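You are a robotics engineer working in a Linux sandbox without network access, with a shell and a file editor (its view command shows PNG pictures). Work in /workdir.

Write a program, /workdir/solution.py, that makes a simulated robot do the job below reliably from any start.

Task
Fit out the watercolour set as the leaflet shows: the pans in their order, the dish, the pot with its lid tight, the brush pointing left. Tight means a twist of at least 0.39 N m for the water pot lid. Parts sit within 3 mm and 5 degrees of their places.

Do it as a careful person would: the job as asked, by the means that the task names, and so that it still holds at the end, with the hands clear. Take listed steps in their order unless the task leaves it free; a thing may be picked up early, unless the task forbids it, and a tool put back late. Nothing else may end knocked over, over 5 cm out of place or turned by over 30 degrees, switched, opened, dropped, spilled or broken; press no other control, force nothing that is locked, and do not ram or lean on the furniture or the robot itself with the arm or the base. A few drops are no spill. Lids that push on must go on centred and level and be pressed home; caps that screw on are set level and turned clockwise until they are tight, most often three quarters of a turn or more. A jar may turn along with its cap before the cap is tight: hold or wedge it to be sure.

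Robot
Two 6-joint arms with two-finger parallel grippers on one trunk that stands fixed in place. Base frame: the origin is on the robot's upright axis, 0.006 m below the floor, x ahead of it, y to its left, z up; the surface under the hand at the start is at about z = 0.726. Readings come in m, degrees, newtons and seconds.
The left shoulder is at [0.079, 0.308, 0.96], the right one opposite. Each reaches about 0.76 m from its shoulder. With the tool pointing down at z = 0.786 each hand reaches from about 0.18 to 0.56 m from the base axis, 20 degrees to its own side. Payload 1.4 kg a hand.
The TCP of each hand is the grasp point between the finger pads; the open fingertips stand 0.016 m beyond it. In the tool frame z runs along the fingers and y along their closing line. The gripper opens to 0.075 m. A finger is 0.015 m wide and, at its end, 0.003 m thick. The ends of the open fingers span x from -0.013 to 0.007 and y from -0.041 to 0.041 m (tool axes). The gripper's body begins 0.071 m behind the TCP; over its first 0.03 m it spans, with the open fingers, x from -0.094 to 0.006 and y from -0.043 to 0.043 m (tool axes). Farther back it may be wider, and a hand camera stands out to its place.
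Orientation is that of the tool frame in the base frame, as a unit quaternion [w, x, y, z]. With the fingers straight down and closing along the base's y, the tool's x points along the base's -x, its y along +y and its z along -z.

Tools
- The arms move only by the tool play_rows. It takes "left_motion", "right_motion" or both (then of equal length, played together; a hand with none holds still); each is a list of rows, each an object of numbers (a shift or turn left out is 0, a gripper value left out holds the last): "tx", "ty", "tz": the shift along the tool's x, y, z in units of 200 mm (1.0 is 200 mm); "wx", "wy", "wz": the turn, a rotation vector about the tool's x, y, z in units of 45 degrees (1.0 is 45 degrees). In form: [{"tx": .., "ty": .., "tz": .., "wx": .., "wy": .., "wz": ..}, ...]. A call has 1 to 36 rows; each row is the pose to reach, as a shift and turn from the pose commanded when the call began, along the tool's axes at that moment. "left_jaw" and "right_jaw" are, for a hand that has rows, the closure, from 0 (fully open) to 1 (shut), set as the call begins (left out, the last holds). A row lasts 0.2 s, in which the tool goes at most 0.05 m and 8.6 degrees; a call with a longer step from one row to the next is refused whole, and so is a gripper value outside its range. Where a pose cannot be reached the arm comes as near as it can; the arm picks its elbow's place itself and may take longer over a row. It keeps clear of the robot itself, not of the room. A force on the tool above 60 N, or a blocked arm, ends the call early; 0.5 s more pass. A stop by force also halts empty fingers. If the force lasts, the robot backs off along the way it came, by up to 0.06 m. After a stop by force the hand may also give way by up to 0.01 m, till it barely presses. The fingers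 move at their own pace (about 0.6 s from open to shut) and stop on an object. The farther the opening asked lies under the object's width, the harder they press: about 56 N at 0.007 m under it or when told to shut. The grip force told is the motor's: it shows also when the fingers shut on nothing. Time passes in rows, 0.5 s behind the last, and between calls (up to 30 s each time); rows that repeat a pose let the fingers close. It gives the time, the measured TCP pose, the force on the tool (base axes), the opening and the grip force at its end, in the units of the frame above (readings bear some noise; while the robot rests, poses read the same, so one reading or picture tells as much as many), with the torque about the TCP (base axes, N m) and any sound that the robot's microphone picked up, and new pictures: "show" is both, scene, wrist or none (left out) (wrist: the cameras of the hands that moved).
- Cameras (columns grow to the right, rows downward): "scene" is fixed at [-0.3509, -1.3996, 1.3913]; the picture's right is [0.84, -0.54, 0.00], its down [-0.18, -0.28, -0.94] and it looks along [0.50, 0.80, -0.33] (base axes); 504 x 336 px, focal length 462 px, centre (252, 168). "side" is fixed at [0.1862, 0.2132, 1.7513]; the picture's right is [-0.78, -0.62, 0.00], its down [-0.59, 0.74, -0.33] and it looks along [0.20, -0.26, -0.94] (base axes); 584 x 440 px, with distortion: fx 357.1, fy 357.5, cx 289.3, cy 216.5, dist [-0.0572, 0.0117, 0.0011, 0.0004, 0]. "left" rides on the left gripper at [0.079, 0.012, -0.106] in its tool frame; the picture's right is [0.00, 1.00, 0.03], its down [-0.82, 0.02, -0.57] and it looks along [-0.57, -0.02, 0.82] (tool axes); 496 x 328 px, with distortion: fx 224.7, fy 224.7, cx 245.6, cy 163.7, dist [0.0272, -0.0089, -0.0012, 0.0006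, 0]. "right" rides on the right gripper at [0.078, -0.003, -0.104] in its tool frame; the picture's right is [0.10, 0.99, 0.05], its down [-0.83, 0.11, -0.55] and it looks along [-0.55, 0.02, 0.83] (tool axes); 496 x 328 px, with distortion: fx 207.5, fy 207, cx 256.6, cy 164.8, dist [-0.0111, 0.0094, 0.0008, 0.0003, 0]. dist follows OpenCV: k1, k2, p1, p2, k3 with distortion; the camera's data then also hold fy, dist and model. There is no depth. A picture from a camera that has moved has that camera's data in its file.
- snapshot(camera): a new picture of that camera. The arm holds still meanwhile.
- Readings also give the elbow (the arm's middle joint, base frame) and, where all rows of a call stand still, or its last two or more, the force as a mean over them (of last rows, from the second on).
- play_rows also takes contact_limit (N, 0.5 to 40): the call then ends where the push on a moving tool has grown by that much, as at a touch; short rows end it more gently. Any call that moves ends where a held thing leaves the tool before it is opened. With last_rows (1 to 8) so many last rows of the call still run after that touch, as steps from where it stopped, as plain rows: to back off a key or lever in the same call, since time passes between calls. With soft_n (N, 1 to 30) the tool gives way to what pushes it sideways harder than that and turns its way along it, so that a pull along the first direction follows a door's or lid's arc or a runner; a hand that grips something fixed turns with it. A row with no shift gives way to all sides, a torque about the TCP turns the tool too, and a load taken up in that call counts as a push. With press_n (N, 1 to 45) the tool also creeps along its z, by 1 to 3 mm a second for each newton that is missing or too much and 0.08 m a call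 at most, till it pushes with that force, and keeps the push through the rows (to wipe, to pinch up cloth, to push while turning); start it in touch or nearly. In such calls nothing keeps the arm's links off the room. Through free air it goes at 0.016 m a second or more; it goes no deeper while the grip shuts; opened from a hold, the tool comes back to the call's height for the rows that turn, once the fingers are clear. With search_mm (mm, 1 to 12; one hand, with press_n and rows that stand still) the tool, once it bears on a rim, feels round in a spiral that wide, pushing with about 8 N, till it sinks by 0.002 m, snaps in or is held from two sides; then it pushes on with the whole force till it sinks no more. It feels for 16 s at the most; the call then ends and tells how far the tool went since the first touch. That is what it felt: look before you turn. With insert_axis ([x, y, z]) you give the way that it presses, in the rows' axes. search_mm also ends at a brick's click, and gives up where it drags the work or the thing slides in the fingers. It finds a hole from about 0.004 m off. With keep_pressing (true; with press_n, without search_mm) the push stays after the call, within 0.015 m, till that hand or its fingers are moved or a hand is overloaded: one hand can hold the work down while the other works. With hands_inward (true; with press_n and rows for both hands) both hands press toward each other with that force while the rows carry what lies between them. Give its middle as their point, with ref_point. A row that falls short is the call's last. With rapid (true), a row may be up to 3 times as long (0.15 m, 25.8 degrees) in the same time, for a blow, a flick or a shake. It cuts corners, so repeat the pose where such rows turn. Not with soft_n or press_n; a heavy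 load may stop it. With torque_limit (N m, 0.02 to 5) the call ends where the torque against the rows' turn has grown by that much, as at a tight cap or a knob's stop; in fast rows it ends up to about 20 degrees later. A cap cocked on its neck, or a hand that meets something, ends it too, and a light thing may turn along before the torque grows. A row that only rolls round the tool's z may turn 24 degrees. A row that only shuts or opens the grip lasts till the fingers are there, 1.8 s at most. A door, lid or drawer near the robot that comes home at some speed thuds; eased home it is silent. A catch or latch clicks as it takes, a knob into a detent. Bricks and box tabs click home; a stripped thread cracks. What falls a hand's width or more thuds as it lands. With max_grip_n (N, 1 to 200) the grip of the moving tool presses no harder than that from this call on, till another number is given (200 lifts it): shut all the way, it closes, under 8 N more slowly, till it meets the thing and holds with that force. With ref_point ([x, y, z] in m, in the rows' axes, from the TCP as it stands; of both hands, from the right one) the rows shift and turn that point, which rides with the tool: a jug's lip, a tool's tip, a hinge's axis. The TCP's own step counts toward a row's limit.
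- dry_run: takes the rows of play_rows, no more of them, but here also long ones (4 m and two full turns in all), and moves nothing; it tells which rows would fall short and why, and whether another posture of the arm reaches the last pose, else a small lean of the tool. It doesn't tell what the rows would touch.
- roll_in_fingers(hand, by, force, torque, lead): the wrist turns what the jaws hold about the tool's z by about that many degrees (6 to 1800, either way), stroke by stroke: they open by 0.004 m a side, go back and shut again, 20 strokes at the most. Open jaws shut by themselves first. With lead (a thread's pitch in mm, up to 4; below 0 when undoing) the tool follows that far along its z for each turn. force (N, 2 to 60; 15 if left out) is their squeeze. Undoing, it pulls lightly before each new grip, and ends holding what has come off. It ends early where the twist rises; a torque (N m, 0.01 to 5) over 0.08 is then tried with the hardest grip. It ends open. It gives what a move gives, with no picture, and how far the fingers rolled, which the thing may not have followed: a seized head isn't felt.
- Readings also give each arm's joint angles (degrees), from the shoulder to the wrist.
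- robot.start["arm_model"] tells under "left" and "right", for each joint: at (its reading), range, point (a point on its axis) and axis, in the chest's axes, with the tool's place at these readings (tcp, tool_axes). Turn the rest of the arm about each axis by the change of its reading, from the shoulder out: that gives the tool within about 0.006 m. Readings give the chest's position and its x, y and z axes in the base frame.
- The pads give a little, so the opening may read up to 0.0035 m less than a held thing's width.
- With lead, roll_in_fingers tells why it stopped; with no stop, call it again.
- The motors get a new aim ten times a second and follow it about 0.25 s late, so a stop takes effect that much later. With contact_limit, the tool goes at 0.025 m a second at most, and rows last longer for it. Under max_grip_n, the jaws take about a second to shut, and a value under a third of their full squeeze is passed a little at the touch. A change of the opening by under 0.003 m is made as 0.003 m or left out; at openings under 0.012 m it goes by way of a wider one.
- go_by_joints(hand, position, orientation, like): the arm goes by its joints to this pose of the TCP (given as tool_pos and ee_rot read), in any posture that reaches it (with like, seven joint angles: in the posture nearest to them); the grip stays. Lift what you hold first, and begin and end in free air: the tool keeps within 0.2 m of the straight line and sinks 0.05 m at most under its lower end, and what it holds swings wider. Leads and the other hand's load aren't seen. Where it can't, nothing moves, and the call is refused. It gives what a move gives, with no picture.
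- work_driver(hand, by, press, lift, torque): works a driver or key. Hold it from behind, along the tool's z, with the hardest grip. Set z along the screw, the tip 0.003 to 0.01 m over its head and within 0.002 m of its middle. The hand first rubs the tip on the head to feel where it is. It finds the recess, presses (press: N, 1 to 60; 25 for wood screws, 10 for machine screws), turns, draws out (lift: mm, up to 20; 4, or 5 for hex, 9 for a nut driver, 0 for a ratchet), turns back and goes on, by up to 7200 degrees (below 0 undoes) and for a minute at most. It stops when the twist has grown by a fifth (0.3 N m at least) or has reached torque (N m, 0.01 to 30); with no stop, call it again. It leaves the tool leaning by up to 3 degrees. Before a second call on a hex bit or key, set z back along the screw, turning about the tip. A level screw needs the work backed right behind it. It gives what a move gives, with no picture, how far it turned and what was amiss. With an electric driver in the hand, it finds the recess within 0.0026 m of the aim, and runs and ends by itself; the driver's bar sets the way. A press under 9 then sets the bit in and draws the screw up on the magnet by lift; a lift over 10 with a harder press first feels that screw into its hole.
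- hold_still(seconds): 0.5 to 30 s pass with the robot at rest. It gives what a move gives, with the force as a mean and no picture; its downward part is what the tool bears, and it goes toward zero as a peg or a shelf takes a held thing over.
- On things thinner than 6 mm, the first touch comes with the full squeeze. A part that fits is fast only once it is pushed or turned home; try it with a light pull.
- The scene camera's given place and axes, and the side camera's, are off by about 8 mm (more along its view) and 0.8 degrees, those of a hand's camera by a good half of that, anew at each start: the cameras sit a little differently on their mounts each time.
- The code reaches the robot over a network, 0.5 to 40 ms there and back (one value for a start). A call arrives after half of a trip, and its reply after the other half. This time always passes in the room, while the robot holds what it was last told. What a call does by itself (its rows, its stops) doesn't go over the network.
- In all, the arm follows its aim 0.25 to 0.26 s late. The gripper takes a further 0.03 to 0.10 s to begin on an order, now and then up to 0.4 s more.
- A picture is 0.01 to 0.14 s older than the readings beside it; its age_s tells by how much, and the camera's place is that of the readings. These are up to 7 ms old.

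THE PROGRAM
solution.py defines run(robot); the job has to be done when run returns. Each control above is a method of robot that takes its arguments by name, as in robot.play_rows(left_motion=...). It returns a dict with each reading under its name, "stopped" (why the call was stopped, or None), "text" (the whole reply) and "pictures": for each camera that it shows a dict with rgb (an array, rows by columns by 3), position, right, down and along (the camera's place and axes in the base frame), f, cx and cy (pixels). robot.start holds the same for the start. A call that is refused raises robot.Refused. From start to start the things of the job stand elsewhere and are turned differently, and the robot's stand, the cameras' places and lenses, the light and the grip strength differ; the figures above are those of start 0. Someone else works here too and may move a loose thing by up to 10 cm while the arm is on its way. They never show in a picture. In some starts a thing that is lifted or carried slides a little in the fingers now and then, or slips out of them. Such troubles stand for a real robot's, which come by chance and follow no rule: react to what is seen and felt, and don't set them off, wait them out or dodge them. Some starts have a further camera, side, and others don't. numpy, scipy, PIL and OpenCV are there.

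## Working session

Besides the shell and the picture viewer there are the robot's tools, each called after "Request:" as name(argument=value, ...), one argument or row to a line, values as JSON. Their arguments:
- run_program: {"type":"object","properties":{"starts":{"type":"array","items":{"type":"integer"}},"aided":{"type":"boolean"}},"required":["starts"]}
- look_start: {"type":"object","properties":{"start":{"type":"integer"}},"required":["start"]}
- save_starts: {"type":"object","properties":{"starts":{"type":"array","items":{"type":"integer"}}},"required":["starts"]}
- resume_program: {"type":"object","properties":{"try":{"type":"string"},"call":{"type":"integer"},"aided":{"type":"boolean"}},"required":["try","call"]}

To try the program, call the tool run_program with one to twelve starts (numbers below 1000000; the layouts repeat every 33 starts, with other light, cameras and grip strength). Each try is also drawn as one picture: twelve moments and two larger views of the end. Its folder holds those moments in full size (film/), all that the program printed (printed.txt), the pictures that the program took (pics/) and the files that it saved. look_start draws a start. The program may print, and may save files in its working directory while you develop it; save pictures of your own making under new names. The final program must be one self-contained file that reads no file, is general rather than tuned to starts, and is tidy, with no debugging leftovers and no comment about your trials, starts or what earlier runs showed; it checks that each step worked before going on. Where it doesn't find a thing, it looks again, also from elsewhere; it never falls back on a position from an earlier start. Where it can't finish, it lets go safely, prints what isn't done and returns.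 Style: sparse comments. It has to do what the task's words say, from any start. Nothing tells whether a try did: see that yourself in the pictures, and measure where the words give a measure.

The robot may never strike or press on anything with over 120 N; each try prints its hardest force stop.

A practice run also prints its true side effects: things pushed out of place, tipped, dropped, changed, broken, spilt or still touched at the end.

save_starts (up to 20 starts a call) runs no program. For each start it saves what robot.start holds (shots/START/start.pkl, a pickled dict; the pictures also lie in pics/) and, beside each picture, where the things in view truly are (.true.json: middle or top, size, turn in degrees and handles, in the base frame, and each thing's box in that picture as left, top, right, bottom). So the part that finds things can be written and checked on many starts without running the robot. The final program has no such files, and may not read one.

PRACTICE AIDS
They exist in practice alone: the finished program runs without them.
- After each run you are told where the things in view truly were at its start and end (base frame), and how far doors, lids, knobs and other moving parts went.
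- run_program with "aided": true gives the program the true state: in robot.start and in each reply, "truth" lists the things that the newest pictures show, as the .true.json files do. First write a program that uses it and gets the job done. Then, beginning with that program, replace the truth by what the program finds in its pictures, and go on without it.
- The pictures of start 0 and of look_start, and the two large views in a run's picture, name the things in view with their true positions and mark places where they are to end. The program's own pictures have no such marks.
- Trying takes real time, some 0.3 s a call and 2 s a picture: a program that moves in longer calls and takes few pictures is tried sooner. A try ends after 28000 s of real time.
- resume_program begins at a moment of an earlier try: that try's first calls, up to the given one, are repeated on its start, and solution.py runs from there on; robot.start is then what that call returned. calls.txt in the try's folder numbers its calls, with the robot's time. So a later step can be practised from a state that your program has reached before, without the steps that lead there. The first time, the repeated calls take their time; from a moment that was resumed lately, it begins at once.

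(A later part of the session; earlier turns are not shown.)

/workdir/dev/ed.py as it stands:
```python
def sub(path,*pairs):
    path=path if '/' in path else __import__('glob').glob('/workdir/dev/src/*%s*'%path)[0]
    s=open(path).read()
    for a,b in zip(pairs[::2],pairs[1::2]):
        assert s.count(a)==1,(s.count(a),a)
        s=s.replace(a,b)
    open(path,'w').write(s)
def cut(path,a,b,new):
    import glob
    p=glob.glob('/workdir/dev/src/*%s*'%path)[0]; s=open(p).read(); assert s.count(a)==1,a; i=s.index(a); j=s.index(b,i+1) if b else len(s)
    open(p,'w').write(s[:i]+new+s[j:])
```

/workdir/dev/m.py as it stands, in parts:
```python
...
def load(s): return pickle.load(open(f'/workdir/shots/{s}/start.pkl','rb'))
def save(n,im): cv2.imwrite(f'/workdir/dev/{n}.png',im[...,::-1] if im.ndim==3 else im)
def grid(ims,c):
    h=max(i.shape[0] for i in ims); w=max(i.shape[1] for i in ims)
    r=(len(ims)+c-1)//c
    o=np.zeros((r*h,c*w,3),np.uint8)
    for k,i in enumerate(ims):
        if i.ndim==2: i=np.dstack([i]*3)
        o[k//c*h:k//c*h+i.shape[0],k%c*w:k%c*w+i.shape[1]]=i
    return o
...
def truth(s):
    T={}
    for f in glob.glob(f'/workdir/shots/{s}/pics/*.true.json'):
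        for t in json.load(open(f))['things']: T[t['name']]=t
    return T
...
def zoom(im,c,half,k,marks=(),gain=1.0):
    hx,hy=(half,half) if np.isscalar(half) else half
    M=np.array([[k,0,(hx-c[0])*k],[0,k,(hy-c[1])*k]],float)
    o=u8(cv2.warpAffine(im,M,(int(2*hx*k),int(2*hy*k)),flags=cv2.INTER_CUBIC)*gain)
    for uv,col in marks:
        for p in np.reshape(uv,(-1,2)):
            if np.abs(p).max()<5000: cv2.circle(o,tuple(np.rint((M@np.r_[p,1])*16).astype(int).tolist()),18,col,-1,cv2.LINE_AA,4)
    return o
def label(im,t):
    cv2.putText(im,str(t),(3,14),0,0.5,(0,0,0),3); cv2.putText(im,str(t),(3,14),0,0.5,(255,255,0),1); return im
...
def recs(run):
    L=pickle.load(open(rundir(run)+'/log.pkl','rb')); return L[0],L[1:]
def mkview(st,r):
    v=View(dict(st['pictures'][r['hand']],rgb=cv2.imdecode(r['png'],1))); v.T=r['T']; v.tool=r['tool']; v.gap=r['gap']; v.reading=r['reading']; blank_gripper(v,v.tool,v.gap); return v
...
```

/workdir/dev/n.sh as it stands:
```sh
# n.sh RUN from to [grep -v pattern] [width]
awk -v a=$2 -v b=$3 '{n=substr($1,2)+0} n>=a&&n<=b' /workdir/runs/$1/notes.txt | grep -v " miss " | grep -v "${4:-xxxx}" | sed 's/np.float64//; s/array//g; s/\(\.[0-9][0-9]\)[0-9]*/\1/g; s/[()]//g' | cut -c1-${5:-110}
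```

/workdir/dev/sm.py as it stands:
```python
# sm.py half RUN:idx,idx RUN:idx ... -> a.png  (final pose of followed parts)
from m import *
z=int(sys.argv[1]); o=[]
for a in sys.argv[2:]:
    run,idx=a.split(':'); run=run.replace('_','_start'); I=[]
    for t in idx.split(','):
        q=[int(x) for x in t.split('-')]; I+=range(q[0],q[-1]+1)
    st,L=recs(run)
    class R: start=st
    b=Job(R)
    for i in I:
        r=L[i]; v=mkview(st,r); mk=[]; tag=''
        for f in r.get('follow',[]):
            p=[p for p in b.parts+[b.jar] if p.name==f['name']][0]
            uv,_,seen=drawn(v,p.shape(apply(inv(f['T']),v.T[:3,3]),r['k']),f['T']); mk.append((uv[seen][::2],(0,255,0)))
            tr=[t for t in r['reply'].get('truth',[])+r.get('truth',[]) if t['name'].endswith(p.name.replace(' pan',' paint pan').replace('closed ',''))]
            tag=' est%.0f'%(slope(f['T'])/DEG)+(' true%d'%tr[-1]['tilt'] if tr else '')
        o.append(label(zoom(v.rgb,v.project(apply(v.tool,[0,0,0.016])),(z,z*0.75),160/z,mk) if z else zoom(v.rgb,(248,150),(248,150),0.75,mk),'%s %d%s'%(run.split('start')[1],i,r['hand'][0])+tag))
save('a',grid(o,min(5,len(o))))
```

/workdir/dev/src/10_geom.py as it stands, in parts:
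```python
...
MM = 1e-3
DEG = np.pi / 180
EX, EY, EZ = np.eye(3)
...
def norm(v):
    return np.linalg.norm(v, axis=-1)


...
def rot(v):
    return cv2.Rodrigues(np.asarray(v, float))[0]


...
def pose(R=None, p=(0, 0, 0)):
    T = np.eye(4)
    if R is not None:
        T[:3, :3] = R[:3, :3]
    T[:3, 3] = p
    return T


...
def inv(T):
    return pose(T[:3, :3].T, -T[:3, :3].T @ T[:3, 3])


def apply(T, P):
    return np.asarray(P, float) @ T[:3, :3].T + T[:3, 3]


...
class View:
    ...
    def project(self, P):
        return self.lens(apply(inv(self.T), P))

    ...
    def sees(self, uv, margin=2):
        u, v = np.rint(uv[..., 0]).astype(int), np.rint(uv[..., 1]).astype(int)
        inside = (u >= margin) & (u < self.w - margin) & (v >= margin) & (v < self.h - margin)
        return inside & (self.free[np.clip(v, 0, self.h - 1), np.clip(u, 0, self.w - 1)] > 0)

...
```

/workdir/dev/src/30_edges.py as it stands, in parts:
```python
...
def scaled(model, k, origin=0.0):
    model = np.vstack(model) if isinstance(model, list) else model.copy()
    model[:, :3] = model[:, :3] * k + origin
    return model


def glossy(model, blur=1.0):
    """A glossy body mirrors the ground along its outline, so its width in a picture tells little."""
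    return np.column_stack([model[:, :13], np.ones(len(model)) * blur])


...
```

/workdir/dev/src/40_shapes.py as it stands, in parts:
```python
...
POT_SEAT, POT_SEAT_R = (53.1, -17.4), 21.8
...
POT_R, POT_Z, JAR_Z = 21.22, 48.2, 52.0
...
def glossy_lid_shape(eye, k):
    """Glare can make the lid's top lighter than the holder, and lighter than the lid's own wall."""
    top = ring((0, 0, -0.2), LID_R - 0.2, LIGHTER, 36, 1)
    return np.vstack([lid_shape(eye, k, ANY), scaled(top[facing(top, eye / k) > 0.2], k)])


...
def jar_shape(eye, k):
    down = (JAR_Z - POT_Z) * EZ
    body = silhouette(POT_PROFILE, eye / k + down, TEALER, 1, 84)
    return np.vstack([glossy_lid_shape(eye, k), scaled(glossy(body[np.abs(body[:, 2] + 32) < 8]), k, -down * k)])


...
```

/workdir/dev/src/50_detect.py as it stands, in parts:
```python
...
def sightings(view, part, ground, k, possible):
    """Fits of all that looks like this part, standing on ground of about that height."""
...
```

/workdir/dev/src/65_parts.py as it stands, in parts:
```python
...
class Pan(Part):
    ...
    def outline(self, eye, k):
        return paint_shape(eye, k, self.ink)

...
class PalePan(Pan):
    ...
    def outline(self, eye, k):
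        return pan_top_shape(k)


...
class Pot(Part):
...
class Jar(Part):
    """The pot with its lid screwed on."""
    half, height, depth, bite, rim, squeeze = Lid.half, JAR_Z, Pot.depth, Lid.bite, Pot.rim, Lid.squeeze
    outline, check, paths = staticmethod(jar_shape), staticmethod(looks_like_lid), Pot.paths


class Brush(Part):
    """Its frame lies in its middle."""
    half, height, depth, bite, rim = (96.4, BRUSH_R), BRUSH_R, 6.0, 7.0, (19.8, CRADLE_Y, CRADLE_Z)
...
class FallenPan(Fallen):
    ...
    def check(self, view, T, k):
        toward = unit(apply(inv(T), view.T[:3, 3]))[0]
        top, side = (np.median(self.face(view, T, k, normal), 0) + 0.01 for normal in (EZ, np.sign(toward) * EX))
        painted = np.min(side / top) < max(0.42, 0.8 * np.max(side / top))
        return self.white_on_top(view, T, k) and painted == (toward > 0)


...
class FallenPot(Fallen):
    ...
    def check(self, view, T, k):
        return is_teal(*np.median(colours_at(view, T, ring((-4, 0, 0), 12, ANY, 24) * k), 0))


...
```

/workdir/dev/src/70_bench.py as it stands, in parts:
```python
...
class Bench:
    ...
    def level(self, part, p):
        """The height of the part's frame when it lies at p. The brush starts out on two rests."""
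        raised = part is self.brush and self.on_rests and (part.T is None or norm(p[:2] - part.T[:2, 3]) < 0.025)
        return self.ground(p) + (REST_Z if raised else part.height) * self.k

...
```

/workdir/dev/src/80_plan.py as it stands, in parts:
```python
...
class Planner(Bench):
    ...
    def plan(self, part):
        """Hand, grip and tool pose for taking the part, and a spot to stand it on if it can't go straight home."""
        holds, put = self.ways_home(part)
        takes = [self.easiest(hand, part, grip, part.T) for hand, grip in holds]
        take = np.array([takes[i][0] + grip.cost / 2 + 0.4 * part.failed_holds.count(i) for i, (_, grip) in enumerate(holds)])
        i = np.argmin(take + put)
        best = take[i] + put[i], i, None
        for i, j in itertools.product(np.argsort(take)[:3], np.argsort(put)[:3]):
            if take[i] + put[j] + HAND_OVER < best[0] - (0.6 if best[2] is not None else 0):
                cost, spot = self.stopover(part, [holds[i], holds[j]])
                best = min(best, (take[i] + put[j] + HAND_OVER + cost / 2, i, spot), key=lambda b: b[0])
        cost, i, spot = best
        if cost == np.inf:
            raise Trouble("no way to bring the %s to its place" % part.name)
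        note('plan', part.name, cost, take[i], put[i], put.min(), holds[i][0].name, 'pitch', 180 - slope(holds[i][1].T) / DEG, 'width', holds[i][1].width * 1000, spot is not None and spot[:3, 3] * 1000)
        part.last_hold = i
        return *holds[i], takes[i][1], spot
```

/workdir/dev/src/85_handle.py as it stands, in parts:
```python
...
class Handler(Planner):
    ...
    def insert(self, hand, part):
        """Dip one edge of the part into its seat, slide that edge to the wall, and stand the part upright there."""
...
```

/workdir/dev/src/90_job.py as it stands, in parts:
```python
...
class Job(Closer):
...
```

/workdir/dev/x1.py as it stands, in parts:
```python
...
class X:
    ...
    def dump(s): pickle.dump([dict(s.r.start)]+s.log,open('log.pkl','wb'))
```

```bash
cd /workdir/dev; for s in 7 9 12; do echo "== $s"; grep -E "TROUBLE|DROP|Traceback" ../runs/028_start$s/notes.txt | sed 's/TROUBLE //; s/ isn.t where it was/ UNSEEN/; s/the //; s/ to its place//; s/ to bring//; s/fallen /f./; s/ pan//' | grep -v "test drop" | cut -c1-50 | tr '\n' ';' | cut -c1-1500; echo; done; cat > /tmp/t12.py <<'E'
import sys; sys.path.insert(0,'/workdir/dev')
from m import *
for s in range(20):
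    T=truth(s); o=[(n.split()[0 if 'pan' in n else -1],t['centre'][:2]) for n,t in T.items() if t['centre'][0]<0.27 and ('pan' in n or 'pot' in n or 'dish' in n)]
    if o: print(s,o)
E
python3 /tmp/t12.py; cat m.py | cut -c1-170
```

```text
== 7
#70 DROP purple 67.8 0.05;#100 DROP green 67.7 0.05;#106 f.green UNSEEN;#112 f.green UNSEEN;#131 DROP black 79.3 0.05;#142 no way f.black;#188 black UNSEEN;#230 not found: black;#272 not found: black;#314 not found: black;#358 f.green UNSEEN;#365 f.green UNSEEN;#372 f.green UNSEEN;#378 f.green UNSEEN;#384 f.green UNSEEN;#390 black UNSEEN;#436 black UNSEEN;#478 not found: black;#494 DROP pot 67.1 0.035;#507 fingers missed the f.pot;#570 DROP closed pot 79.3 0.035;#615 not found: closed pot;#660 not found: closed pot;#705 not found: closed pot;#750 not found: closed pot;#795 not found: closed pot;#840 not found: closed pot;#885 not found: closed pot;#930 not found: closed pot;

== 9
#82 DROP purple 79.5 0.05;#126 DROP green 67.4 0.05;#179 DROP black 67.5 0.05;#191 no way f.black;#197 no way f.black;#203 no way f.black;#209 no way f.black;#215 no way f.black;#221 no way f.black;#227 no way f.black;#245 DROP pot 79.2 0.02;#345 DROP closed pot 78.9 0.02;#366 f.closed pot UNSEEN;#400 closed pot doesn't go in;#445 not found: closed pot;#490 not found: closed pot;#535 not found: closed pot;#580 not found: closed pot;#625 not found: closed pot;#670 not found: closed pot;

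== 12
#81 DROP purple 67.5 0.05;#92 no way f.purple;#112 no way f.purple;#130 DROP green 79.4 0.05;#148 no way f.green;#154 no way f.green;#172 DROP black 57.2 0.035;#194 left hand: stopped in row 36 (left hand): hel;#203 f.purple UNSEEN;#231 f.purple is out of reach;#238 no way f.green;#245 no way f.green;#261 left hand: it fell short;#267 f.purple UNSEEN;#283 purple UNSEEN;#290 no way f.green;#298 f.green UNSEEN;#324 DROP pot 78.5 0.05;#368 not found: pot;#412 not found: pot;#456 not found: pot;#500 not found: pot;#544 not found: pot;#588 not found: pot;#632 not found: pot;#676 not found: pot;

5 [('orange', [0.188, 0.36])]
13 [('pot', [0.198, -0.402])]
import pickle, numpy as np, cv2, sys
def load(s): return pickle.load(open(f'/workdir/shots/{s}/start.pkl','rb'))
def save(n,im): cv2.imwrite(f'/workdir/dev/{n}.png',im[...,::-1] if im.ndim==3 else im)
def grid(ims,c):
    h=max(i.shape[0] for i in ims); w=max(i.shape[1] for i in ims)
    r=(len(ims)+c-1)//c
    o=np.zeros((r*h,c*w,3),np.uint8)
    for k,i in enumerate(ims):
        if i.ndim==2: i=np.dstack([i]*3)
        o[k//c*h:k//c*h+i.shape[0],k%c*w:k%c*w+i.shape[1]]=i
    return o
import json,glob
def truth(s):
    T={}
    for f in glob.glob(f'/workdir/shots/{s}/pics/*.true.json'):
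        for t in json.load(open(f))['things']: T[t['name']]=t
    return T
np.set_printoptions(precision=3,suppress=True,linewidth=170)
def src(*names):
    return '\n\n'.join(open(f).read() for f in sorted(glob.glob('/workdir/dev/src/*.py')) if not names or any(n in f for n in names))
for _f in sorted(glob.glob('/workdir/dev/src/*.py')): exec(compile(open(_f).read(),_f,'exec'))
def log(run): return pickle.load(open(glob.glob(f'/workdir/runs/{run}*/log.pkl')[0],'rb'))
def u8(a): return np.clip(a,0,255).astype(np.uint8)
def readT(r,h): return pose(from_quaternion(r[h+'_ee_rot']),r[h+'_tool_pos'])
def zoom(im,c,half,k,marks=(),gain=1.0):
    hx,hy=(half,half) if np.isscalar(half) else half
    M=np.array([[k,0,(hx-c[0])*k],[0,k,(hy-c[1])*k]],float)
    o=u8(cv2.warpAffine(im,M,(int(2*hx*k),int(2*hy*k)),flags=cv2.INTER_CUBIC)*gain)
    for uv,col in marks:
        for p in np.reshape(uv,(-1,2)):
            if np.abs(p).max()<5000: cv2.circle(o,tuple(np.rint((M@np.r_[p,1])*16).astype(int).tolist()),18,col,-1,cv2.LINE_AA,4)
    return o
def label(im,t):
    cv2.putText(im,str(t),(3,14),0,0.5,(0,0,0),3); cv2.putText(im,str(t),(3,14),0,0.5,(255,255,0),1); return im
def gridlines(im,xs,ys,step=0.01):
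    for a,ax in ((xs,0),(ys,1)):
        for g in np.arange(np.ceil(min(a)/step),np.floor(max(a)/step)+1)*step:
            i=int(np.argmin(abs(a-g)))
            if ax==0: im[::4,i]=(255,0,0); cv2.putText(im,'%d'%round(g*1000),(i+1,10),0,0.35,(0,0,255))
            else: im[i,::4]=(255,0,0); cv2.putText(im,'%d'%round(g*1000),(1,i-1),0,0.35,(0,0,255))
    return im
U=np.array([MM]*3+[DEG]*3)
def calviews(run):
    L=log(run); out=[]
    for h in('left','right'):
        rs=[r for r in L[1:] if r['hand']==h]
        op=[r for r in rs if r[h+'_finger_gap']>0.074]
        pic=dict(op[0]['pictures'][h]); pic['rgb']=u8(np.mean([r['pictures'][h]['rgb'] for r in op if r['tag']!='holder'],0))
        v=View(pic); v.T=inv(readT(op[0],h))@v.T; g=op[0][h+'_finger_gap']
        mv=np.array(list(itertools.product(*[np.arange(-10,11)*MM]*3)))
        T=shift(mv[sweep(v,finger_shape(g),np.eye(4),mv).argmax()])
        f=fit_pose(v,lambda e:finger_shape(g),T,U*[4,4,4,.3,.3,.3]); M=inv(f.T)@v.T
        for r in rs:
            u=View(r['pictures'][h]); u.tool=readT(r,h); u.T=u.tool@M; u.M=M; u.r=r; u.hand=h; u.tag=r['tag']; u.gap=r[h+'_finger_gap']
            blank_gripper(u,u.tool,u.gap); out.append(u)
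    return L[0],out
def scale_of(s): return truth(s)['watercolour work board']['size'][0]/0.675
def rundir(run): return sorted(glob.glob(f'/workdir/runs/*{run}'))[-1]
def recs(run):
    L=pickle.load(open(rundir(run)+'/log.pkl','rb')); return L[0],L[1:]
def mkview(st,r):
    v=View(dict(st['pictures'][r['hand']],rgb=cv2.imdecode(r['png'],1))); v.T=r['T']; v.tool=r['tool']; v.gap=r['gap']; v.reading=r['reading']; blank_gripper(v,v.tool,v.g
def note(*a): pass
def aligned_truth(s,H,k):
    TT=truth(s%33); t=TT['walnut paint holder']
    A=pose(rot(EZ*heading(H)),H[:3,3])@inv(pose(rot(EZ*t['yaw']*DEG),np.array(t['centre'])+EZ*3.7*k)); out={}
    for n,t in TT.items():
        if 'size' in t: out[n]=(A@pose(rot(EZ*t['yaw']*DEG),np.array(t['centre'])+EZ*t['size'][2]/2*('brush' not in n)),t['tilt'])
    return out
def replay(s):
    st,L=recs('010_start%d'%s); H,k=L[0]['H'],L[0]['k']
    class R: start=st
    hands={n:Hand(R,n) for n in('left','right')}; V=[]
    for r in L:
        v=mkview(st,r); h=v.hand=hands[r['hand']]; h.mount=r['mount']; v.eye=None; v.grazing=[]; V.append(v)
    return list(hands.values()),V,H,k
def calibrated(s):
    hands,V,H,k=replay(s); H,B,k,E=pickle.load(open('/workdir/dev/calib.pkl','rb'))[s]
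    for h,e in zip(hands,E): h.errors=e
    return hands,[v.hand.locate(v) for v in V],H,B,k
def bench(s):
    hands,V,H,B,k=calibrated(s); b=Job(hands[0].robot); b.hands,b.holder,b.board,b.k=hands,H,B,k
    for v in V: v.found={}
    for h in hands: h.white=np.median([v.white for v in V[:12] if v.hand is h])
    return b,V
def partviews(run):
    st,L=recs(run); txt=open(rundir(run)+'/notes.txt').read().split('\n'); k=scale_of(int(run.split('start')[1])%33)*MM; out=[]
    for l in txt:
        g=re.match(r'#(\d+) (\w+ pan|dish|pot|lid|brush) ([\d.]+) ',l)
        if g:
            r=L[int(g[1])]; v=mkview(st,r); v.i=int(g[1]); v.name=g[2]; v.k=k; v.fits=r['fits']; v.run=run; v.r=r
            v.held=r['reply'][r['hand']+'_finger_force']>8
            if v.held: v.free[:]=1; blank_gripper(v,v.tool,v.gap+6*MM)
            out.append(v)
    return out
def followed(run,pat='.'):
    """(view, job, part) for each logged follow, with the prior pose set"""
    st,L=recs(run); txt=open(rundir(run)+'/notes.txt').read().split('\n'); k=scale_of(int(run.split('start')[1])%33)*MM
    class R: start=st
    used={}; H=None; b0=Job(R); import copy
    Hs=[(i,f[2]) for i,r in enumerate(L) for f in r['fits'] if len(f[0])>200 and f[1]>0.75]
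    for l in txt:
        g=re.match(r'#(\d+) (\w+ pan|dish|pot|lid|brush|closed pot|holder) ([\d.]+) ',l)
        if not g: continue
        i=int(g[1]); j=used.get(i,0); used[i]=j+2; r=L[i]
        if g[2]=='holder' or not re.search(pat,g[2]): continue
        v=mkview(st,r); v.i=i; v.r=r; v.old=float(g[3]); v.held=r['reply'][r['hand']+'_finger_force']>8
        if v.held: v.free[:]=1; blank_gripper(v,v.tool,v.gap+6*MM)
        b=copy.copy(b0); b.k=r.get('k',k); v.hand=b.hands[r['hand']=='right']
        p=copy.copy([p for p in b.parts+[b.jar] if p.name==g[2]][0])
        if 'follow' in r:
            f=[f for f in r['follow'] if f['name']==g[2]][0]; p.T,v.oldT,b.holder,b.board,v.args=f['prior'],f['T'],f['holder'],f['board'],f['args']
        else:
            p.T=r['fits'][j][3]; v.oldT=r['fits'][j][2]; b.holder=[T for n,T in Hs if n<=i][-1]
        yield v,b,p
def drawfit(v,b,p,half=(70,55),z=2.2,T=None):
    T=p.T if T is None else T
    uv,_,seen=drawn(v,p.shape(apply(inv(T),v.T[:3,3]),b.k),T)
    return zoom(v.rgb,uv.mean(0),half,z,[(uv[seen][::2],(255,255,0))])
def drawok(v,b,p,half=(66,52),z=3,T=None):
    T=p.T if T is None else T
    model=p.shape(apply(inv(T),v.T[:3,3]),b.k); uv,n,seen=drawn(v,model,T)
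    tg,_,s,c,_=find_edges(v,model,T,1.5); e=np.sum((tg-uv)*n,1)+BLEED*c; ok=(abs(e)<0.9)&(s>0.021)
    o=zoom(v.rgb,uv.mean(0),half,z,[(uv[seen&ok][::2],(0,255,0)),(uv[seen&~ok],(255,0,0))])
    return label(o,'%d %.2f'%(v.i,(ok&seen).sum()/max(1,seen.sum())))
def followed(run,pat='.'):
    st,L=recs(run); import copy
    class R: start=st
    b0=Job(R)
    for i,r in enumerate(L):
        for f in r.get('follow',[]):
            if not re.search(pat,f['name']): continue
            v=mkview(st,r); v.i=i; v.r=r; v.run=run; v.held=r['reply'][r['hand']+'_finger_force']>8
            if v.held: v.free[:]=1; blank_gripper(v,v.tool,v.gap+6*MM)
            b=copy.copy(b0); b.k=r['k']; v.hand=b.hands[r['hand']=='right']
            p=copy.copy([p for p in b.parts+[b.jar] if p.name==f['name']][0])
            p.T,v.oldT,b.holder,b.board,v.args=f['prior'],f['T'],f['holder'],f['board'],f['args']
            b.holding=lambda part,h=v.held: h
            yield v,b,p
```

```bash
cd /workdir/dev; sh n.sh 028_start9 346 404 "stage\|sink\|holder\|reach\|AT\|fallen closed pot 0 None" 130 | head -60; python3 sm.py 0 028_9:385,392,400,401,402,403
```

```text
#350 fallen closed pot 0.71 21.22, [ 352.37, -127.08, 750.64], 119.23
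#356 fallen closed pot 1.43 21.22, [ 353.58, -126.58, 750.64], 118.60
#365 fallen closed pot 2.25 21.22, [ 353.72, -126.83, 750.64], 118.63
#365 plan fallen closed pot 1.23 0.68 0.54 0.38 left pitch 50 width 42.4 False
#366 fallen closed pot 0.51 0.42 28 [ 0.6 -2.48 -0.07 0. 0. 3.31] loose 0 0
#366 UNSEEN fallen closed pot
#366 TROUBLE the fallen closed pot isn't where it was
#371 fallen closed pot 1.61 21.22, [ 353.14, -127.5 , 750.64], 117.03
#371 plan fallen closed pot 1.23 0.68 0.54 0.38 left pitch 50 width 42.4 False
#372 fallen closed pot 0.63 0.55 35 [-0.73 -0.11 1.45 0. 0. 4.53] loose 0 0
#373 fallen closed pot 0.68 0.63 55 [-0.68 -2.02 -1.62 0. 0. -3.25] loose 0.15 8.48
#374 fallen closed pot 0.76 0.66 61 [ 2.29 -0.64 -0.92 -0. -0. 0.43] loose 0.06 8.18
#375 fallen closed pot 0.71 0.64 57 [ 0.41 0.37 0.24 -0. -0. 0.07] loose 0.09 7.17
#376 fallen closed pot 0.94 0.89 68 [-1.16 0.37 0.79 0. -0. 0.13] loose 0 0
#376 gap 41.9 42.4
#377 fallen closed pot 1 0.99 54 [ 0.82 0.55 0.26 -0. -0.01 2.69] loose 0 0
#378 closed pot 0.93 0.83 46 [-0.12 0.29 0.11 -0. 0. 0. ] loose 0.03 8.19
#378 plan closed pot 0.28 0.10 0.17 0.17 right pitch 20 width 43.2 False
#379 closed pot 0.90 0.87 86 [ 0. -1.08 -7.01 -0. -0. -0. ] loose 0 3.19e-06
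#380 closed pot 0.92 0.87 90 [ 1.12 0.07 -0.5 0. 0. 0. ] loose 0 2.41e-06
#381 closed pot 0.86 0.86 86 [ 0.78 -0.08 0.6 -0. -0. -0. ] loose 0.00 0.28
#382 closed pot 0.86 0.85 86 [-0.36 0.03 -0.25 -0. -0. 0. ] loose 0.01 0.54
#382 gap 42.1 43.2
#383 closed pot 0.88 0.86 82 [-0.2 1.14 -0.68 0. -0. -0. ] loose 0 2.7e-06
#383 entry [-0.79 0.61 0. ] 0.09 [0.67 inf]
#384 closed pot 0.75 0.68 69 [-0.42 0.03 0.42 0. 0. 0. ] loose 0.05 2.16
#384 stands closed pot 0.20 0.41 -0.59
#385 closed pot 0.79 0.65 73 [-0.14 -0.11 0.19 0. 0. 0. ] loose 0.07 2.32
#386 closed pot 0.73 0.62 68 [-0.09 -0.05 0.02 0. -0. 0. ] loose 0.11 2.47
#387 closed pot 0.70 0.65 65 [-0.06 -0.01 0.02 0. 0. 0. ] loose 0.09 2.28
#387 TRY closed pot [-0.79 0.61 0. ] off [-0.53 -0.4 -0.69]
#388 closed pot 0.73 0.61 68 [ 0.83 0.51 -0.86 -0. 0. 0. ] loose 0.01 0.96
#388 DONE False
#389 closed pot 0.69 0.61 65 [ 0.23 -0.09 -0.05 -0. 0. 0. ] loose 0 2.83e-06
#389 stands closed pot 0.26 0.27 -0.65
#390 closed pot 0.70 0.66 65 [-0.25 0.1 -0.07 0. -0. 0. ] loose 0.03 2.33
#391 closed pot 0.69 0.63 65 [ 0.59 0.56 -0.68 0. -0. 0. ] loose 0.08 2.87
#392 closed pot 0.67 0.57 63 [-0.16 -0.01 -0.07 0. 0. 0. ] loose 0.08 2.66
#393 closed pot 0.71 0.61 67 [ 1.01 0.67 -1.02 0. -0. 0. ] loose 0.06 2.65
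#393 TRY closed pot [-0.79 0.61 0. ] off [-0.35 0.57 -1.08]
#394 closed pot 0.73 0.58 68 [ 0.56 0.54 -0.79 0. 0. 0. ] loose 0 3.62e-06
#394 DONE False
#395 closed pot 0.71 0.60 66 [ 0.67 0.41 -0.84 0. 0. -0. ] loose 0.01 1.12
#395 stands closed pot 0.34 0.32 -0.66
#396 closed pot 0.68 0.61 63 [-0.5 -0.09 0.36 0. 0. 0. ] loose 0.06 2.59
#397 closed pot 0.71 0.65 66 [-0.12 0.1 0.04 0. 0. 0. ] loose 0.08 2.28
#397 TRY closed pot [-0.79 0.61 0. ] off [-0.15 -0.03 -0.33]
#398 closed pot 0.77 0.64 72 [ 0.34 0.37 -0.29 0. 0. 0. ] loose 0 4e-06
#398 DONE False
#399 closed pot 0.74 0.63 69 [ 0.36 0.32 -0.29 0. 0. -0. ] loose 0.05 1.03
#399 stands closed pot 0.17 0.28 -0.66
#400 closed pot 0.78 0.60 73 [-0.45 0.49 0.77 0. 0. -0. ] loose 0.01 0.66
#400 TROUBLE the closed pot doesn't go in
```

View /workdir/dev/a.png

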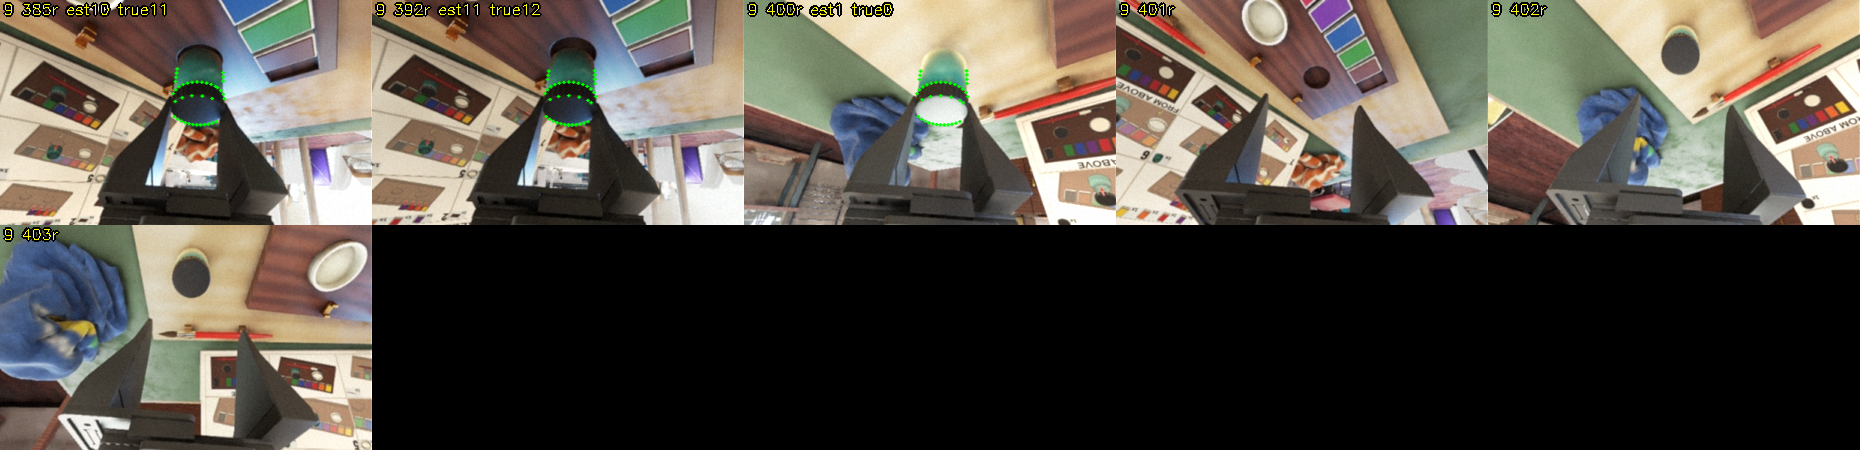

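```bash
cd /workdir/dev; sh n.sh 028_start9 386 398 "holder\|^#... closed\|stands" 100 | head -42; grep -n -A16 "^def jar_shape\|^def lid_shape\|^def glossy" src/40_shapes.py | cut -d- -f2- | cut -c1-150 | head -50; cat > rs.py <<'E'
from m import *
import m, os
def state(run,a,b_):
    """job with holder/board + views a..b of a run"""
    f='/tmp/sv/rs_%s_%d_%d.pkl'%(run,a,b_)
    if not os.path.exists(f):
        st,L=recs(run); x=next((x for x in L[a::-1] if 'follow' in x),None) or next(x for x in L[a:] if 'follow' in x); pickle.dump((st,L[a:b_+1],x['k'],x['follow'][0]),open(f,'wb'))
    st,L,k,fo=pickle.load(open(f,'rb'))
    class R: start=st
    b=Job(R); b.k,b.board,b.holder=k,fo['board'],fo['holder']; V=[]
    for r in L:
        v=mkview(st,r); v.hand=b.hands[r['hand']=='right']; v.found={}; v.hand.white=v.white; v.hand.play=lambda *a:0; v.r=r; V.append(v)
    return b,V,{t['name']:t for r in L for t in r['reply'].get('truth',[])}
def trace(b,v,part,c,z=None):
    k=b.k; f0=m.fit_pose
    def fp(*a,**kw):
        f=f0(*a,**kw)
        if norm(f.T[:2,3]-c[:2])<0.03: print('  fit',round(f.support,2),round(f.least,2),f.count,'of',len(part.outline(EZ,k)),len(part.outline(apply(inv(f.T),v.T[:3,3]),k)),'check',part.check(v,f.T,k),'dz',round((f.T[2,3]-b.level(part,f.T[:3,3]))*1000))
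        return f
    m.fit_pose=fp; o=sightings(v,part,z or b.table+6*MM,k,lambda *a:True); m.fit_pose=f0; return o
E
python3 -c "
from rs import *
b,V,T=state('028_start9',402,405); c=np.array(T['water pot lid']['centre'])
for v in V: print(len(trace(b,v,b.jar,c)))
"
```

```text
#386 AT [ 0.09 0.04 6.95 -6.33 -8.29 -0.04] F [-7.9, -3.8, -0.3]
#387 AT [ 1.01 -1.64 7.38 -6.64 -8.49 -0.03] F [-6.3, -2.3, -0.2]
#387 TRY closed pot [-0.79 0.61 0. ] off [-0.53 -0.4 -0.69]
#387 stage [ 2.32 -0.94 -1.26] -4.26
#387 stage [ 1.94 -0.87 0.15] -6.88
#387 stage [0.53 0.06 0.12] -8.99
#387 stage [0.22 0.82 4.56] -5.18
#387 sink -4.89 -4.58
#388 AT [ 0.42 -0.28 -4.2 -0.3 -0.73 0.17] F [-5.2, -2.5, 5.4]
#388 DONE False
#390 AT [ 2.86 -1.74 10.21 -6.97 -8.55 -0.21] F [0.6, 0.5, 1.4]
#391 AT [ 2.64 1.25 7.88 -6.6 -8.79 0.19] F [-8.2, -3.4, -0.2]
#392 AT [ 2.55 -2.35 9.56 -6.99 -8.63 0.23] F [-1.2, -1.2, 1.8]
#393 AT [ 1.88 -0.93 7.06 -6.65 -8.88 -0.1 ] F [-4.9, -1.9, 1.0]
#393 TRY closed pot [-0.79 0.61 0. ] off [-0.35 0.57 -1.08]
#393 stage [ 2.36 -2.16 0.58] -2.41
#393 stage [ 2.46 -2.56 1.39] -5.63
#393 stage [ 0.24 -0.23 1.2 ] -7.88
#393 stage [-0.3 -0.04 4.76] -5.01
#393 sink -4.67 -4.46
#394 AT [ 0.35 -0.53 -4.28 -0.3 -0.75 0.21] F [-8.5, -4.0, 2.8]
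#394 DONE False
#396 AT [ 3.14 -1.78 9.37 -6.85 -8.48 -0.06] F [-8.0, -4.8, 0.1]
#397 AT [ 2.05 -1.88 7.73 -6.68 -8.44 -0.09] F [-5.6, -2.8, 1.6]
#397 TRY closed pot [-0.79 0.61 0. ] off [-0.15 -0.03 -0.33]
#397 stage [ 3.26 -2.09 0.85] -2.19
#397 stage [ 2.94 -1.92 0.59] -6.44
#397 stage [ 0.09 -0.43 0.89] -8.2
#397 stage [-0.11 0.62 3.98] -5.87
#397 sink -5.42 -5.61
#398 AT [ 0.71 -0.76 -4.84 -0.38 -0.98 0.1 ] F [-9.7, -5.8, 3.8]
#398 DONE False
140:def lid_shape(eye, k, change=DARKER):
    return scaled(silhouette(LID_PROFILE, eye / k, change), k)


144:def glossy_lid_shape(eye, k):
    """Glare can make the lid's top lighter than the holder, and lighter than the lid's own wall."""
    top = ring((0, 0, -0.2), LID_R - 0.2, LIGHTER, 36, 1)
    return np.vstack([lid_shape(eye, k, ANY), scaled(top[facing(top, eye / k) > 0.2], k)])


def pot_shape(eye, k):
    """The glaze mirrors the ground near the foot, so only the lip and the sides are of use."""
    body, mouth = silhouette(POT_PROFILE, eye / k, TEALER, 1, 84), ring((0, 0, 0), 14.88, DARKER, 48)
    wall = facing(mouth, eye / k)
    return scaled([mouth, ring((0, 0, -0.1), 17.87, TEALER, 48, 1)[wall < -0.25],
                   ring((0, 0, 0), 17.55, LIGHTER, 48, 1)[wall > 0.3], glossy(body[np.abs(body[:, 2] + 28) < 11])], k)


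158:def jar_shape(eye, k):
    down = (JAR_Z - POT_Z) * EZ
    body = silhouette(POT_PROFILE, eye / k + down, TEALER, 1, 84)
    return np.vstack([glossy_lid_shape(eye, k), scaled(glossy(body[np.abs(body[:, 2] + 32) < 8]), k, -down * k)])


def foot_shape(eye, k):
    """The pot seen from below, in a frame that lies in its bottom and points down."""
    body = silhouette(FOOT_PROFILE, eye / k, (-0.7, -0.1, -0.2), 0, 96)
    return scaled(body[body[:, 2] > -29], k)


def brush_shape(eye, k):
    """The brush's x runs from the hair to the end of the handle. What is seen at a low angle gets few samples."""
    toward, red = unit(eye * [0, 1, 1]), (0.5, -0.9, -0.1)
    across, off = np.cross(EX, toward), norm(eye[1:]) / k
    first, last, *marks = np.arctan2(np.array([-92, 94, -65.5, -34.4, 96.2]) - eye[0] / k, off)
0
0
0
0
```

```bash
cd /workdir/dev; cat > /tmp/e2.py <<'E'
import sys; sys.path.insert(0,'/workdir/dev')
from ed import *
sub('40_','def jar_shape(eye, k):','def jar_shape(eye, k, lid=lid_shape):','np.vstack([glossy_lid_shape(eye, k), scaled(glossy(body','np.vstack([lid(eye, k), scaled(glossy(body')
sub('65_','''staticmethod(looks_like_lid), Pot.paths
''','''staticmethod(looks_like_lid), Pot.paths

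    def shape(self, eye, k):
        return jar_shape(eye, k, glossy_lid_shape)
''')
E
python3 /tmp/e2.py; grep -n "jar_shape\|jar.outline" src/*.py | cut -c1-140; grep -n "PROFILE =\|WHOLE_.* =" -A1 src/40_shapes.py | cut -c1-170; python3 -c "
from rs import *
b,V,T=state('028_start9',402,405); c=np.array(T['water pot lid']['centre'])
for v in V: print(len(trace(b,v,b.jar,c)))
for i in (387,388,393,394,398):
    b,V,T=state('028_start9',i,i); t=T['walnut paint holder']; H=pose(rot(EZ*t['yaw']*DEG),np.array(t['centre'])+EZ*3.7*b.k); print(i,(apply(inv(H),np.array(T['water pot']['centre']))-np.r_[POT_SEAT,POT_Z/2]*b.k)*1000)
o=[]
for run,a,n in (('028_start7',572,'water pot'),('028_start12',326,'water pot'),('028_start0',311,'water pot'),('028_start7',184,'black paint pan')):
    b,V,T=state(run,a,a+12); t=T.get(n); print(run,t and (t['centre'],t['tilt']))
    if t: o+=[label(zoom(v.rgb,v.project(np.array(t['centre'])),60,1.5),a+i) for i,v in enumerate(V) if v.sees(v.project(np.array(t['centre'])))][:4]
save('a',grid(o,8))
"
```

```text
src/40_shapes.py:158:def jar_shape(eye, k, lid=lid_shape):
src/65_parts.py:157:    outline, check, paths = staticmethod(jar_shape), staticmethod(looks_like_lid), Pot.paths
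src/65_parts.py:160:        return jar_shape(eye, k, glossy_lid_shape)
71:DISH_PROFILE = np.array([[0.5, DISH_R], [16.5, 25.8]])  # depth under the top, radius
72:LID_PROFILE = np.array([[0.3, LID_R], [LID_Z, LID_R]])
73:POT_PROFILE = np.array([[0.1, 17.8], [8, 17], [17, POT_R], [45, 21]])
74:FOOT_PROFILE = np.array([[0, 19.6], [1.6, 21], [30, POT_R]])
75:WHOLE_POT = np.vstack([POT_PROFILE, [[POT_Z - 1.6, 21], [POT_Z, 19.6]]])
76:WHOLE_JAR = np.vstack([LID_PROFILE, [LID_Z + 0.1, 17.5], WHOLE_POT[2:] + [JAR_Z - POT_Z, 0]])
77-BRUSH_R = 5.55
78:BRUSH_PROFILE = np.array([[-96.4, 0.2], [-88, 4.2], [-80, 5.4], [-72, 5.9], [-65.5, 4.7], [-34.4, 4.95], [10, 5.5],
79-                          [45, 5.2], [70, 4.55], [96.4, 2.4]])
  fit 0.95 0.91 75 of 72 78 check True dz -2
1
  fit 0.96 0.93 74 of 72 78 check True dz -3
1
  fit 0.97 0.96 76 of 72 78 check True dz -3
1
  fit 1.0 1.0 78 of 72 78 check True dz -2
1
387 [-2.972  0.818  7.199]
388 [-0.43  -0.422 -3.801]
393 [-2.027  1.144  7.199]
394 [-0.43  -0.422 -3.801]
398 [-0.43  -0.422 -3.801]
028_start7 None
028_start12 None
028_start0 ([0.456, -0.361, 0.761], 180)
028_start7 ([0.518, 0.285, 0.751], 90)
```

View /workdir/dev/a.png

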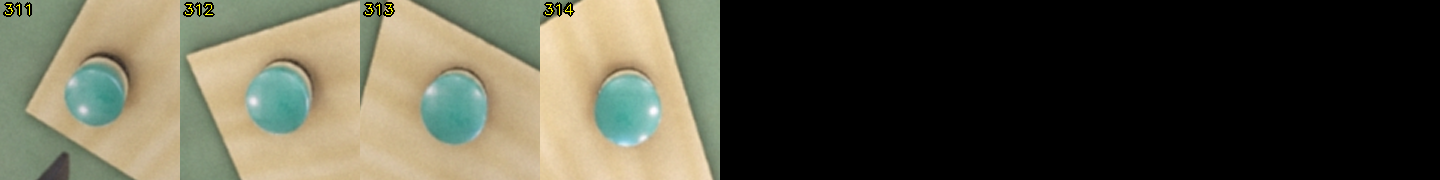

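```bash
cd /workdir/dev; python3 at.py 028 sum 2>&1 | tail -8 | cut -c1-150; sh n.sh 028_start8 184 195 "holder" 130; sh n.sh 028_start7 101 112 "holder" 130;  sh n.sh 028_start16 245 252 "holder" 130;  sh n.sh 028_start0 205 213 "holder" 130; python3 sm.py 80 028_8:188,189,195 028_7:105,106,112,188,390 028_16:246,247,252 028_0:164,208,213 028_12:203,298
```

```text
{'pan': [89, 103], 'dish': [12, 12], 'pot': [17, 21], 'lid': [10, 13], 'brush': [13, 13]}
#188 fallen pot 3.72 21.22, [291.76, 94.92, 747.39], -119.48
#188 plan fallen pot 1.28 0.79 0.48 0.35 right pitch 50 width 44.1 False
#189 fallen pot 0.3 0.24 24 [ 3.6 -4.94 2.78 0. 0. -3.55] loose 0 1.21e-06
#189 UNSEEN fallen pot
#189 TROUBLE the fallen pot isn't where it was
#194 fallen pot 3.95 21.22, [291.46, 94.59, 747.39], -118.90
#194 plan fallen pot 1.28 0.79 0.48 0.35 right pitch 50 width 44.1 False
#195 fallen pot 0.3 0.23 24 [ 4.6 -3.34 0.98 0. -0. -3.99] loose 0 0
#195 UNSEEN fallen pot
#195 TROUBLE the fallen pot isn't where it was
#105 fallen green pan 4.94 6.8, [320.76, 200.24, 734.01], 52.79
#105 plan fallen green pan 1.17 0.83 0.33 0.33 left pitch 50 width 43.4 False
#106 fallen green pan 0.73 0.31 59 [ 4.41 3.28 1.19 -0. 0. -1.13] loose 0.08 2.46
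#106 UNSEEN fallen green pan
#106 TROUBLE the fallen green pan isn't where it was
#111 fallen green pan 5.36 6.8, [320.39, 199.95, 734.01], 52.73
#111 plan fallen green pan 1.17 0.83 0.33 0.33 left pitch 50 width 43.4 False
#112 fallen green pan 0.75 0.31 60 [ 4.85 3.84 1.19 -0. 0. -1.27] loose 0.10 2.32
#112 UNSEEN fallen green pan
#112 TROUBLE the fallen green pan isn't where it was
#245 fallen black pan 8.79 6.8, [441.35, 270.88, 742.34], 53.25
#245 plan fallen black pan 0.57 0.15 0.42 0.42 left pitch 36 width 40.7 False
#246 fallen black pan 1 0.99 80 [ 0.09 -0.31 0.82 -0. 0. -0.11] loose 0.00 2.6
#247 fallen black pan 0.98 0.96 79 [ 0.66 -0.56 -0.65 -0. 0. -0.26] loose 0.00 0.59
#247 reach 21.8 [ 1.77 -0.49 0.72 0.04 -0.02 -0.53]
#248 fallen black pan 1 0.99 80 [ 4.93 2.83 -2.69 -0. -0. 0.01] loose 0.00 2.22
#248 reach 0 [ -0.11 -3.35 -18.9 -3.32 4.02 -1.56]
#249 fallen black pan 1 0.99 80 [ 4.24 0.79 -1.06 -0. 0. -0.87] loose 0 0
#249 reach 0 [ -4.22 -3.86 -18.64 -3.05 5.36 -2.65]
#250 fallen black pan 0.96 0.94 77 [ 0.51 -0.23 0.51 0. 0. 0.22] loose 0.00 5.05
#250 reach 0 [ -8.48 -4.88 -17.89 -2.56 5.39 -1.52]
#251 fallen black pan 1 0.99 74 [-0.75 -0.36 -0.46 -0. -0. -0.54] loose 0.02 7.26
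#251 reach 0 [-10.83 -4.33 -18. -2.24 5.78 -1.9 ]
#252 fallen black pan 1 0.99 63 [-0.72 0.1 -0.77 -0. -0. 0.16] loose 0.00 7.46
#252 reach 0 [-11.97 -2.98 -18.12 -1.74 6.27 -1.62]
#252 TROUBLE the fallen black pan is out of reach
#205 fallen pot 0.7 0.50 56 [ 2.07 4.15 2.01 0. -0. -1.56] loose 0.20 11.1
#205 plan fallen pot 0.66 0.20 0.46 0.46 right pitch 40 width 40.9 False
#206 fallen pot 0.71 0.43 57 [ 0.85 -1.16 -0.28 0. 0.07 0.38] loose 0.14 23.8
#207 fallen pot 0.56 0.38 45 [-0.08 -1.03 0.01 0. 0.09 0.44] loose 0.20 10.3
#207 reach 36.2 [ 0.48 0.26 0.84 10.39 -0.39 -0.51]
#208 fallen pot 0.8 0.54 64 [ 0.23 1.1 0.21 0. -0. -0.32] loose 0.00 0.69
#208 reach 36.2 [ 0.24 0.77 1.11 0.15 0.07 -0.33]
#209 fallen pot 0.71 0.53 57 [-0.22 1.3 3.2 -0.01 0.01 0.74] loose 0.16 11.1
#209 reach 0 [ -2.63 0.17 -0.96 -11.78 1.19 -0.9 ]
#210 fallen pot 0.53 0.51 41 [ 1.08 -3.42 2.37 0. 0.35 1.68] loose 0.19 23.1
#210 reach 0 [ 2.72 -2.58 -0.93 23.12 -1.3 1.48]
#211 fallen pot 0.66 0.58 43 [-6.38 0.94 5.25 -0.05 -0.56 2.82] loose 0.07 24.2
#211 reach 0 [ -9.89 4.16 -12.27 -1.3 -1.49 3.94]
#212 fallen pot 0.53 0.39 43 [-0.31 0.34 -0.82 0. 0.02 -0.08] loose 0 1.21e-06
#212 UNSEEN fallen pot
#212 reach 0 [ -3.9 1.77 -11.68 -0.33 -0.88 1.32]
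#213 fallen pot 0.56 0.43 45 [-0.22 0.88 -0.52 0.01 0.11 -0.55] loose 0 1.71e-06
#213 reach 0 [ -3.92 1.81 -12.1 -0.04 -0.78 0.59]
#213 TROUBLE the fallen pot is out of reachTraceback (most recent call last):
  File "/workdir/dev/sm.py", line 14, in <module>
    p=[p for p in b.parts+[b.jar] if p.name==f['name']][0]
      ~~~~~~~~~~~~~~~~~~~~~~~~~~~~~~~~~~~~~~~~~~~~~~~~~^^^
IndexError: list index out of range
```

View /workdir/dev/a.png

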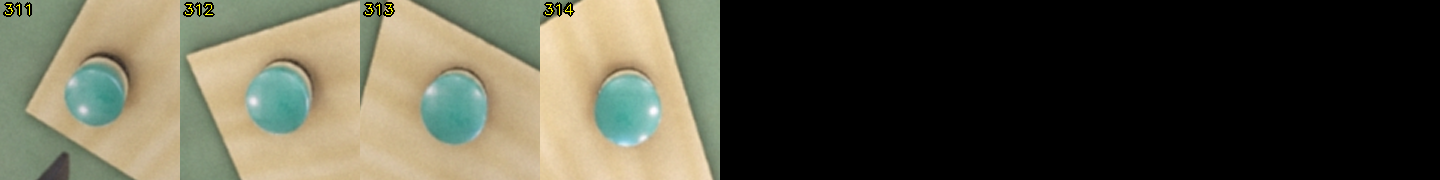

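```bash
cd /workdir/dev; cat > sf.py <<'E'
from m import *
o=[]; half=int(sys.argv[1])
for a in sys.argv[2:]:
    run,ids=a.split(':'); st,L=recs(run.replace('_','_start'))
    for i in map(int,ids.split(',')):
        r=L[i]; v=mkview(st,r); f=r['follow'][0]; near=[x for x in r['fits'] if norm(x[2][:3,3]-f['T'][:3,3])<0.02]; x=max(near,key=lambda x:x[1]+9*(norm(x[2][:3,:3]-f['T'][:3,:3]).max()<1e-9))
        o.append(label(zoom(v.rgb,v.project(f['T'][:3,3]),half,110/half,[(x[0][::2],(255,0,0))]),'%s %d'%(run[4:],i)))
    del st,L
save('a',grid(o,7))
E
python3 sf.py 80 028_8:189 028_7:106,188,390 028_16:247,248,252 028_0:164,208,210,213 028_12:203,298,283; sh n.sh 028_start16 248 252 "holder\|fallen\|reach" 150 | head -3;  grep "^#19[34] CALL" ../runs/028_start12/notes.txt | cut -c1-300; grep "^#26[01] CALL" ../runs/028_start12/notes.txt | cut -c1-300
```

```text
#194 CALL 862 play_rows stopped in row 36 (left hand): the held thing left the tool; the commanded pose is now the measured one 
#261 CALL 1155 play_rows None left hand out of reach, approached as far as the arm can: row 1 (row 1: the arm can't take that pose from this posture; short by 0.0 m and 3.0 degrees)
```

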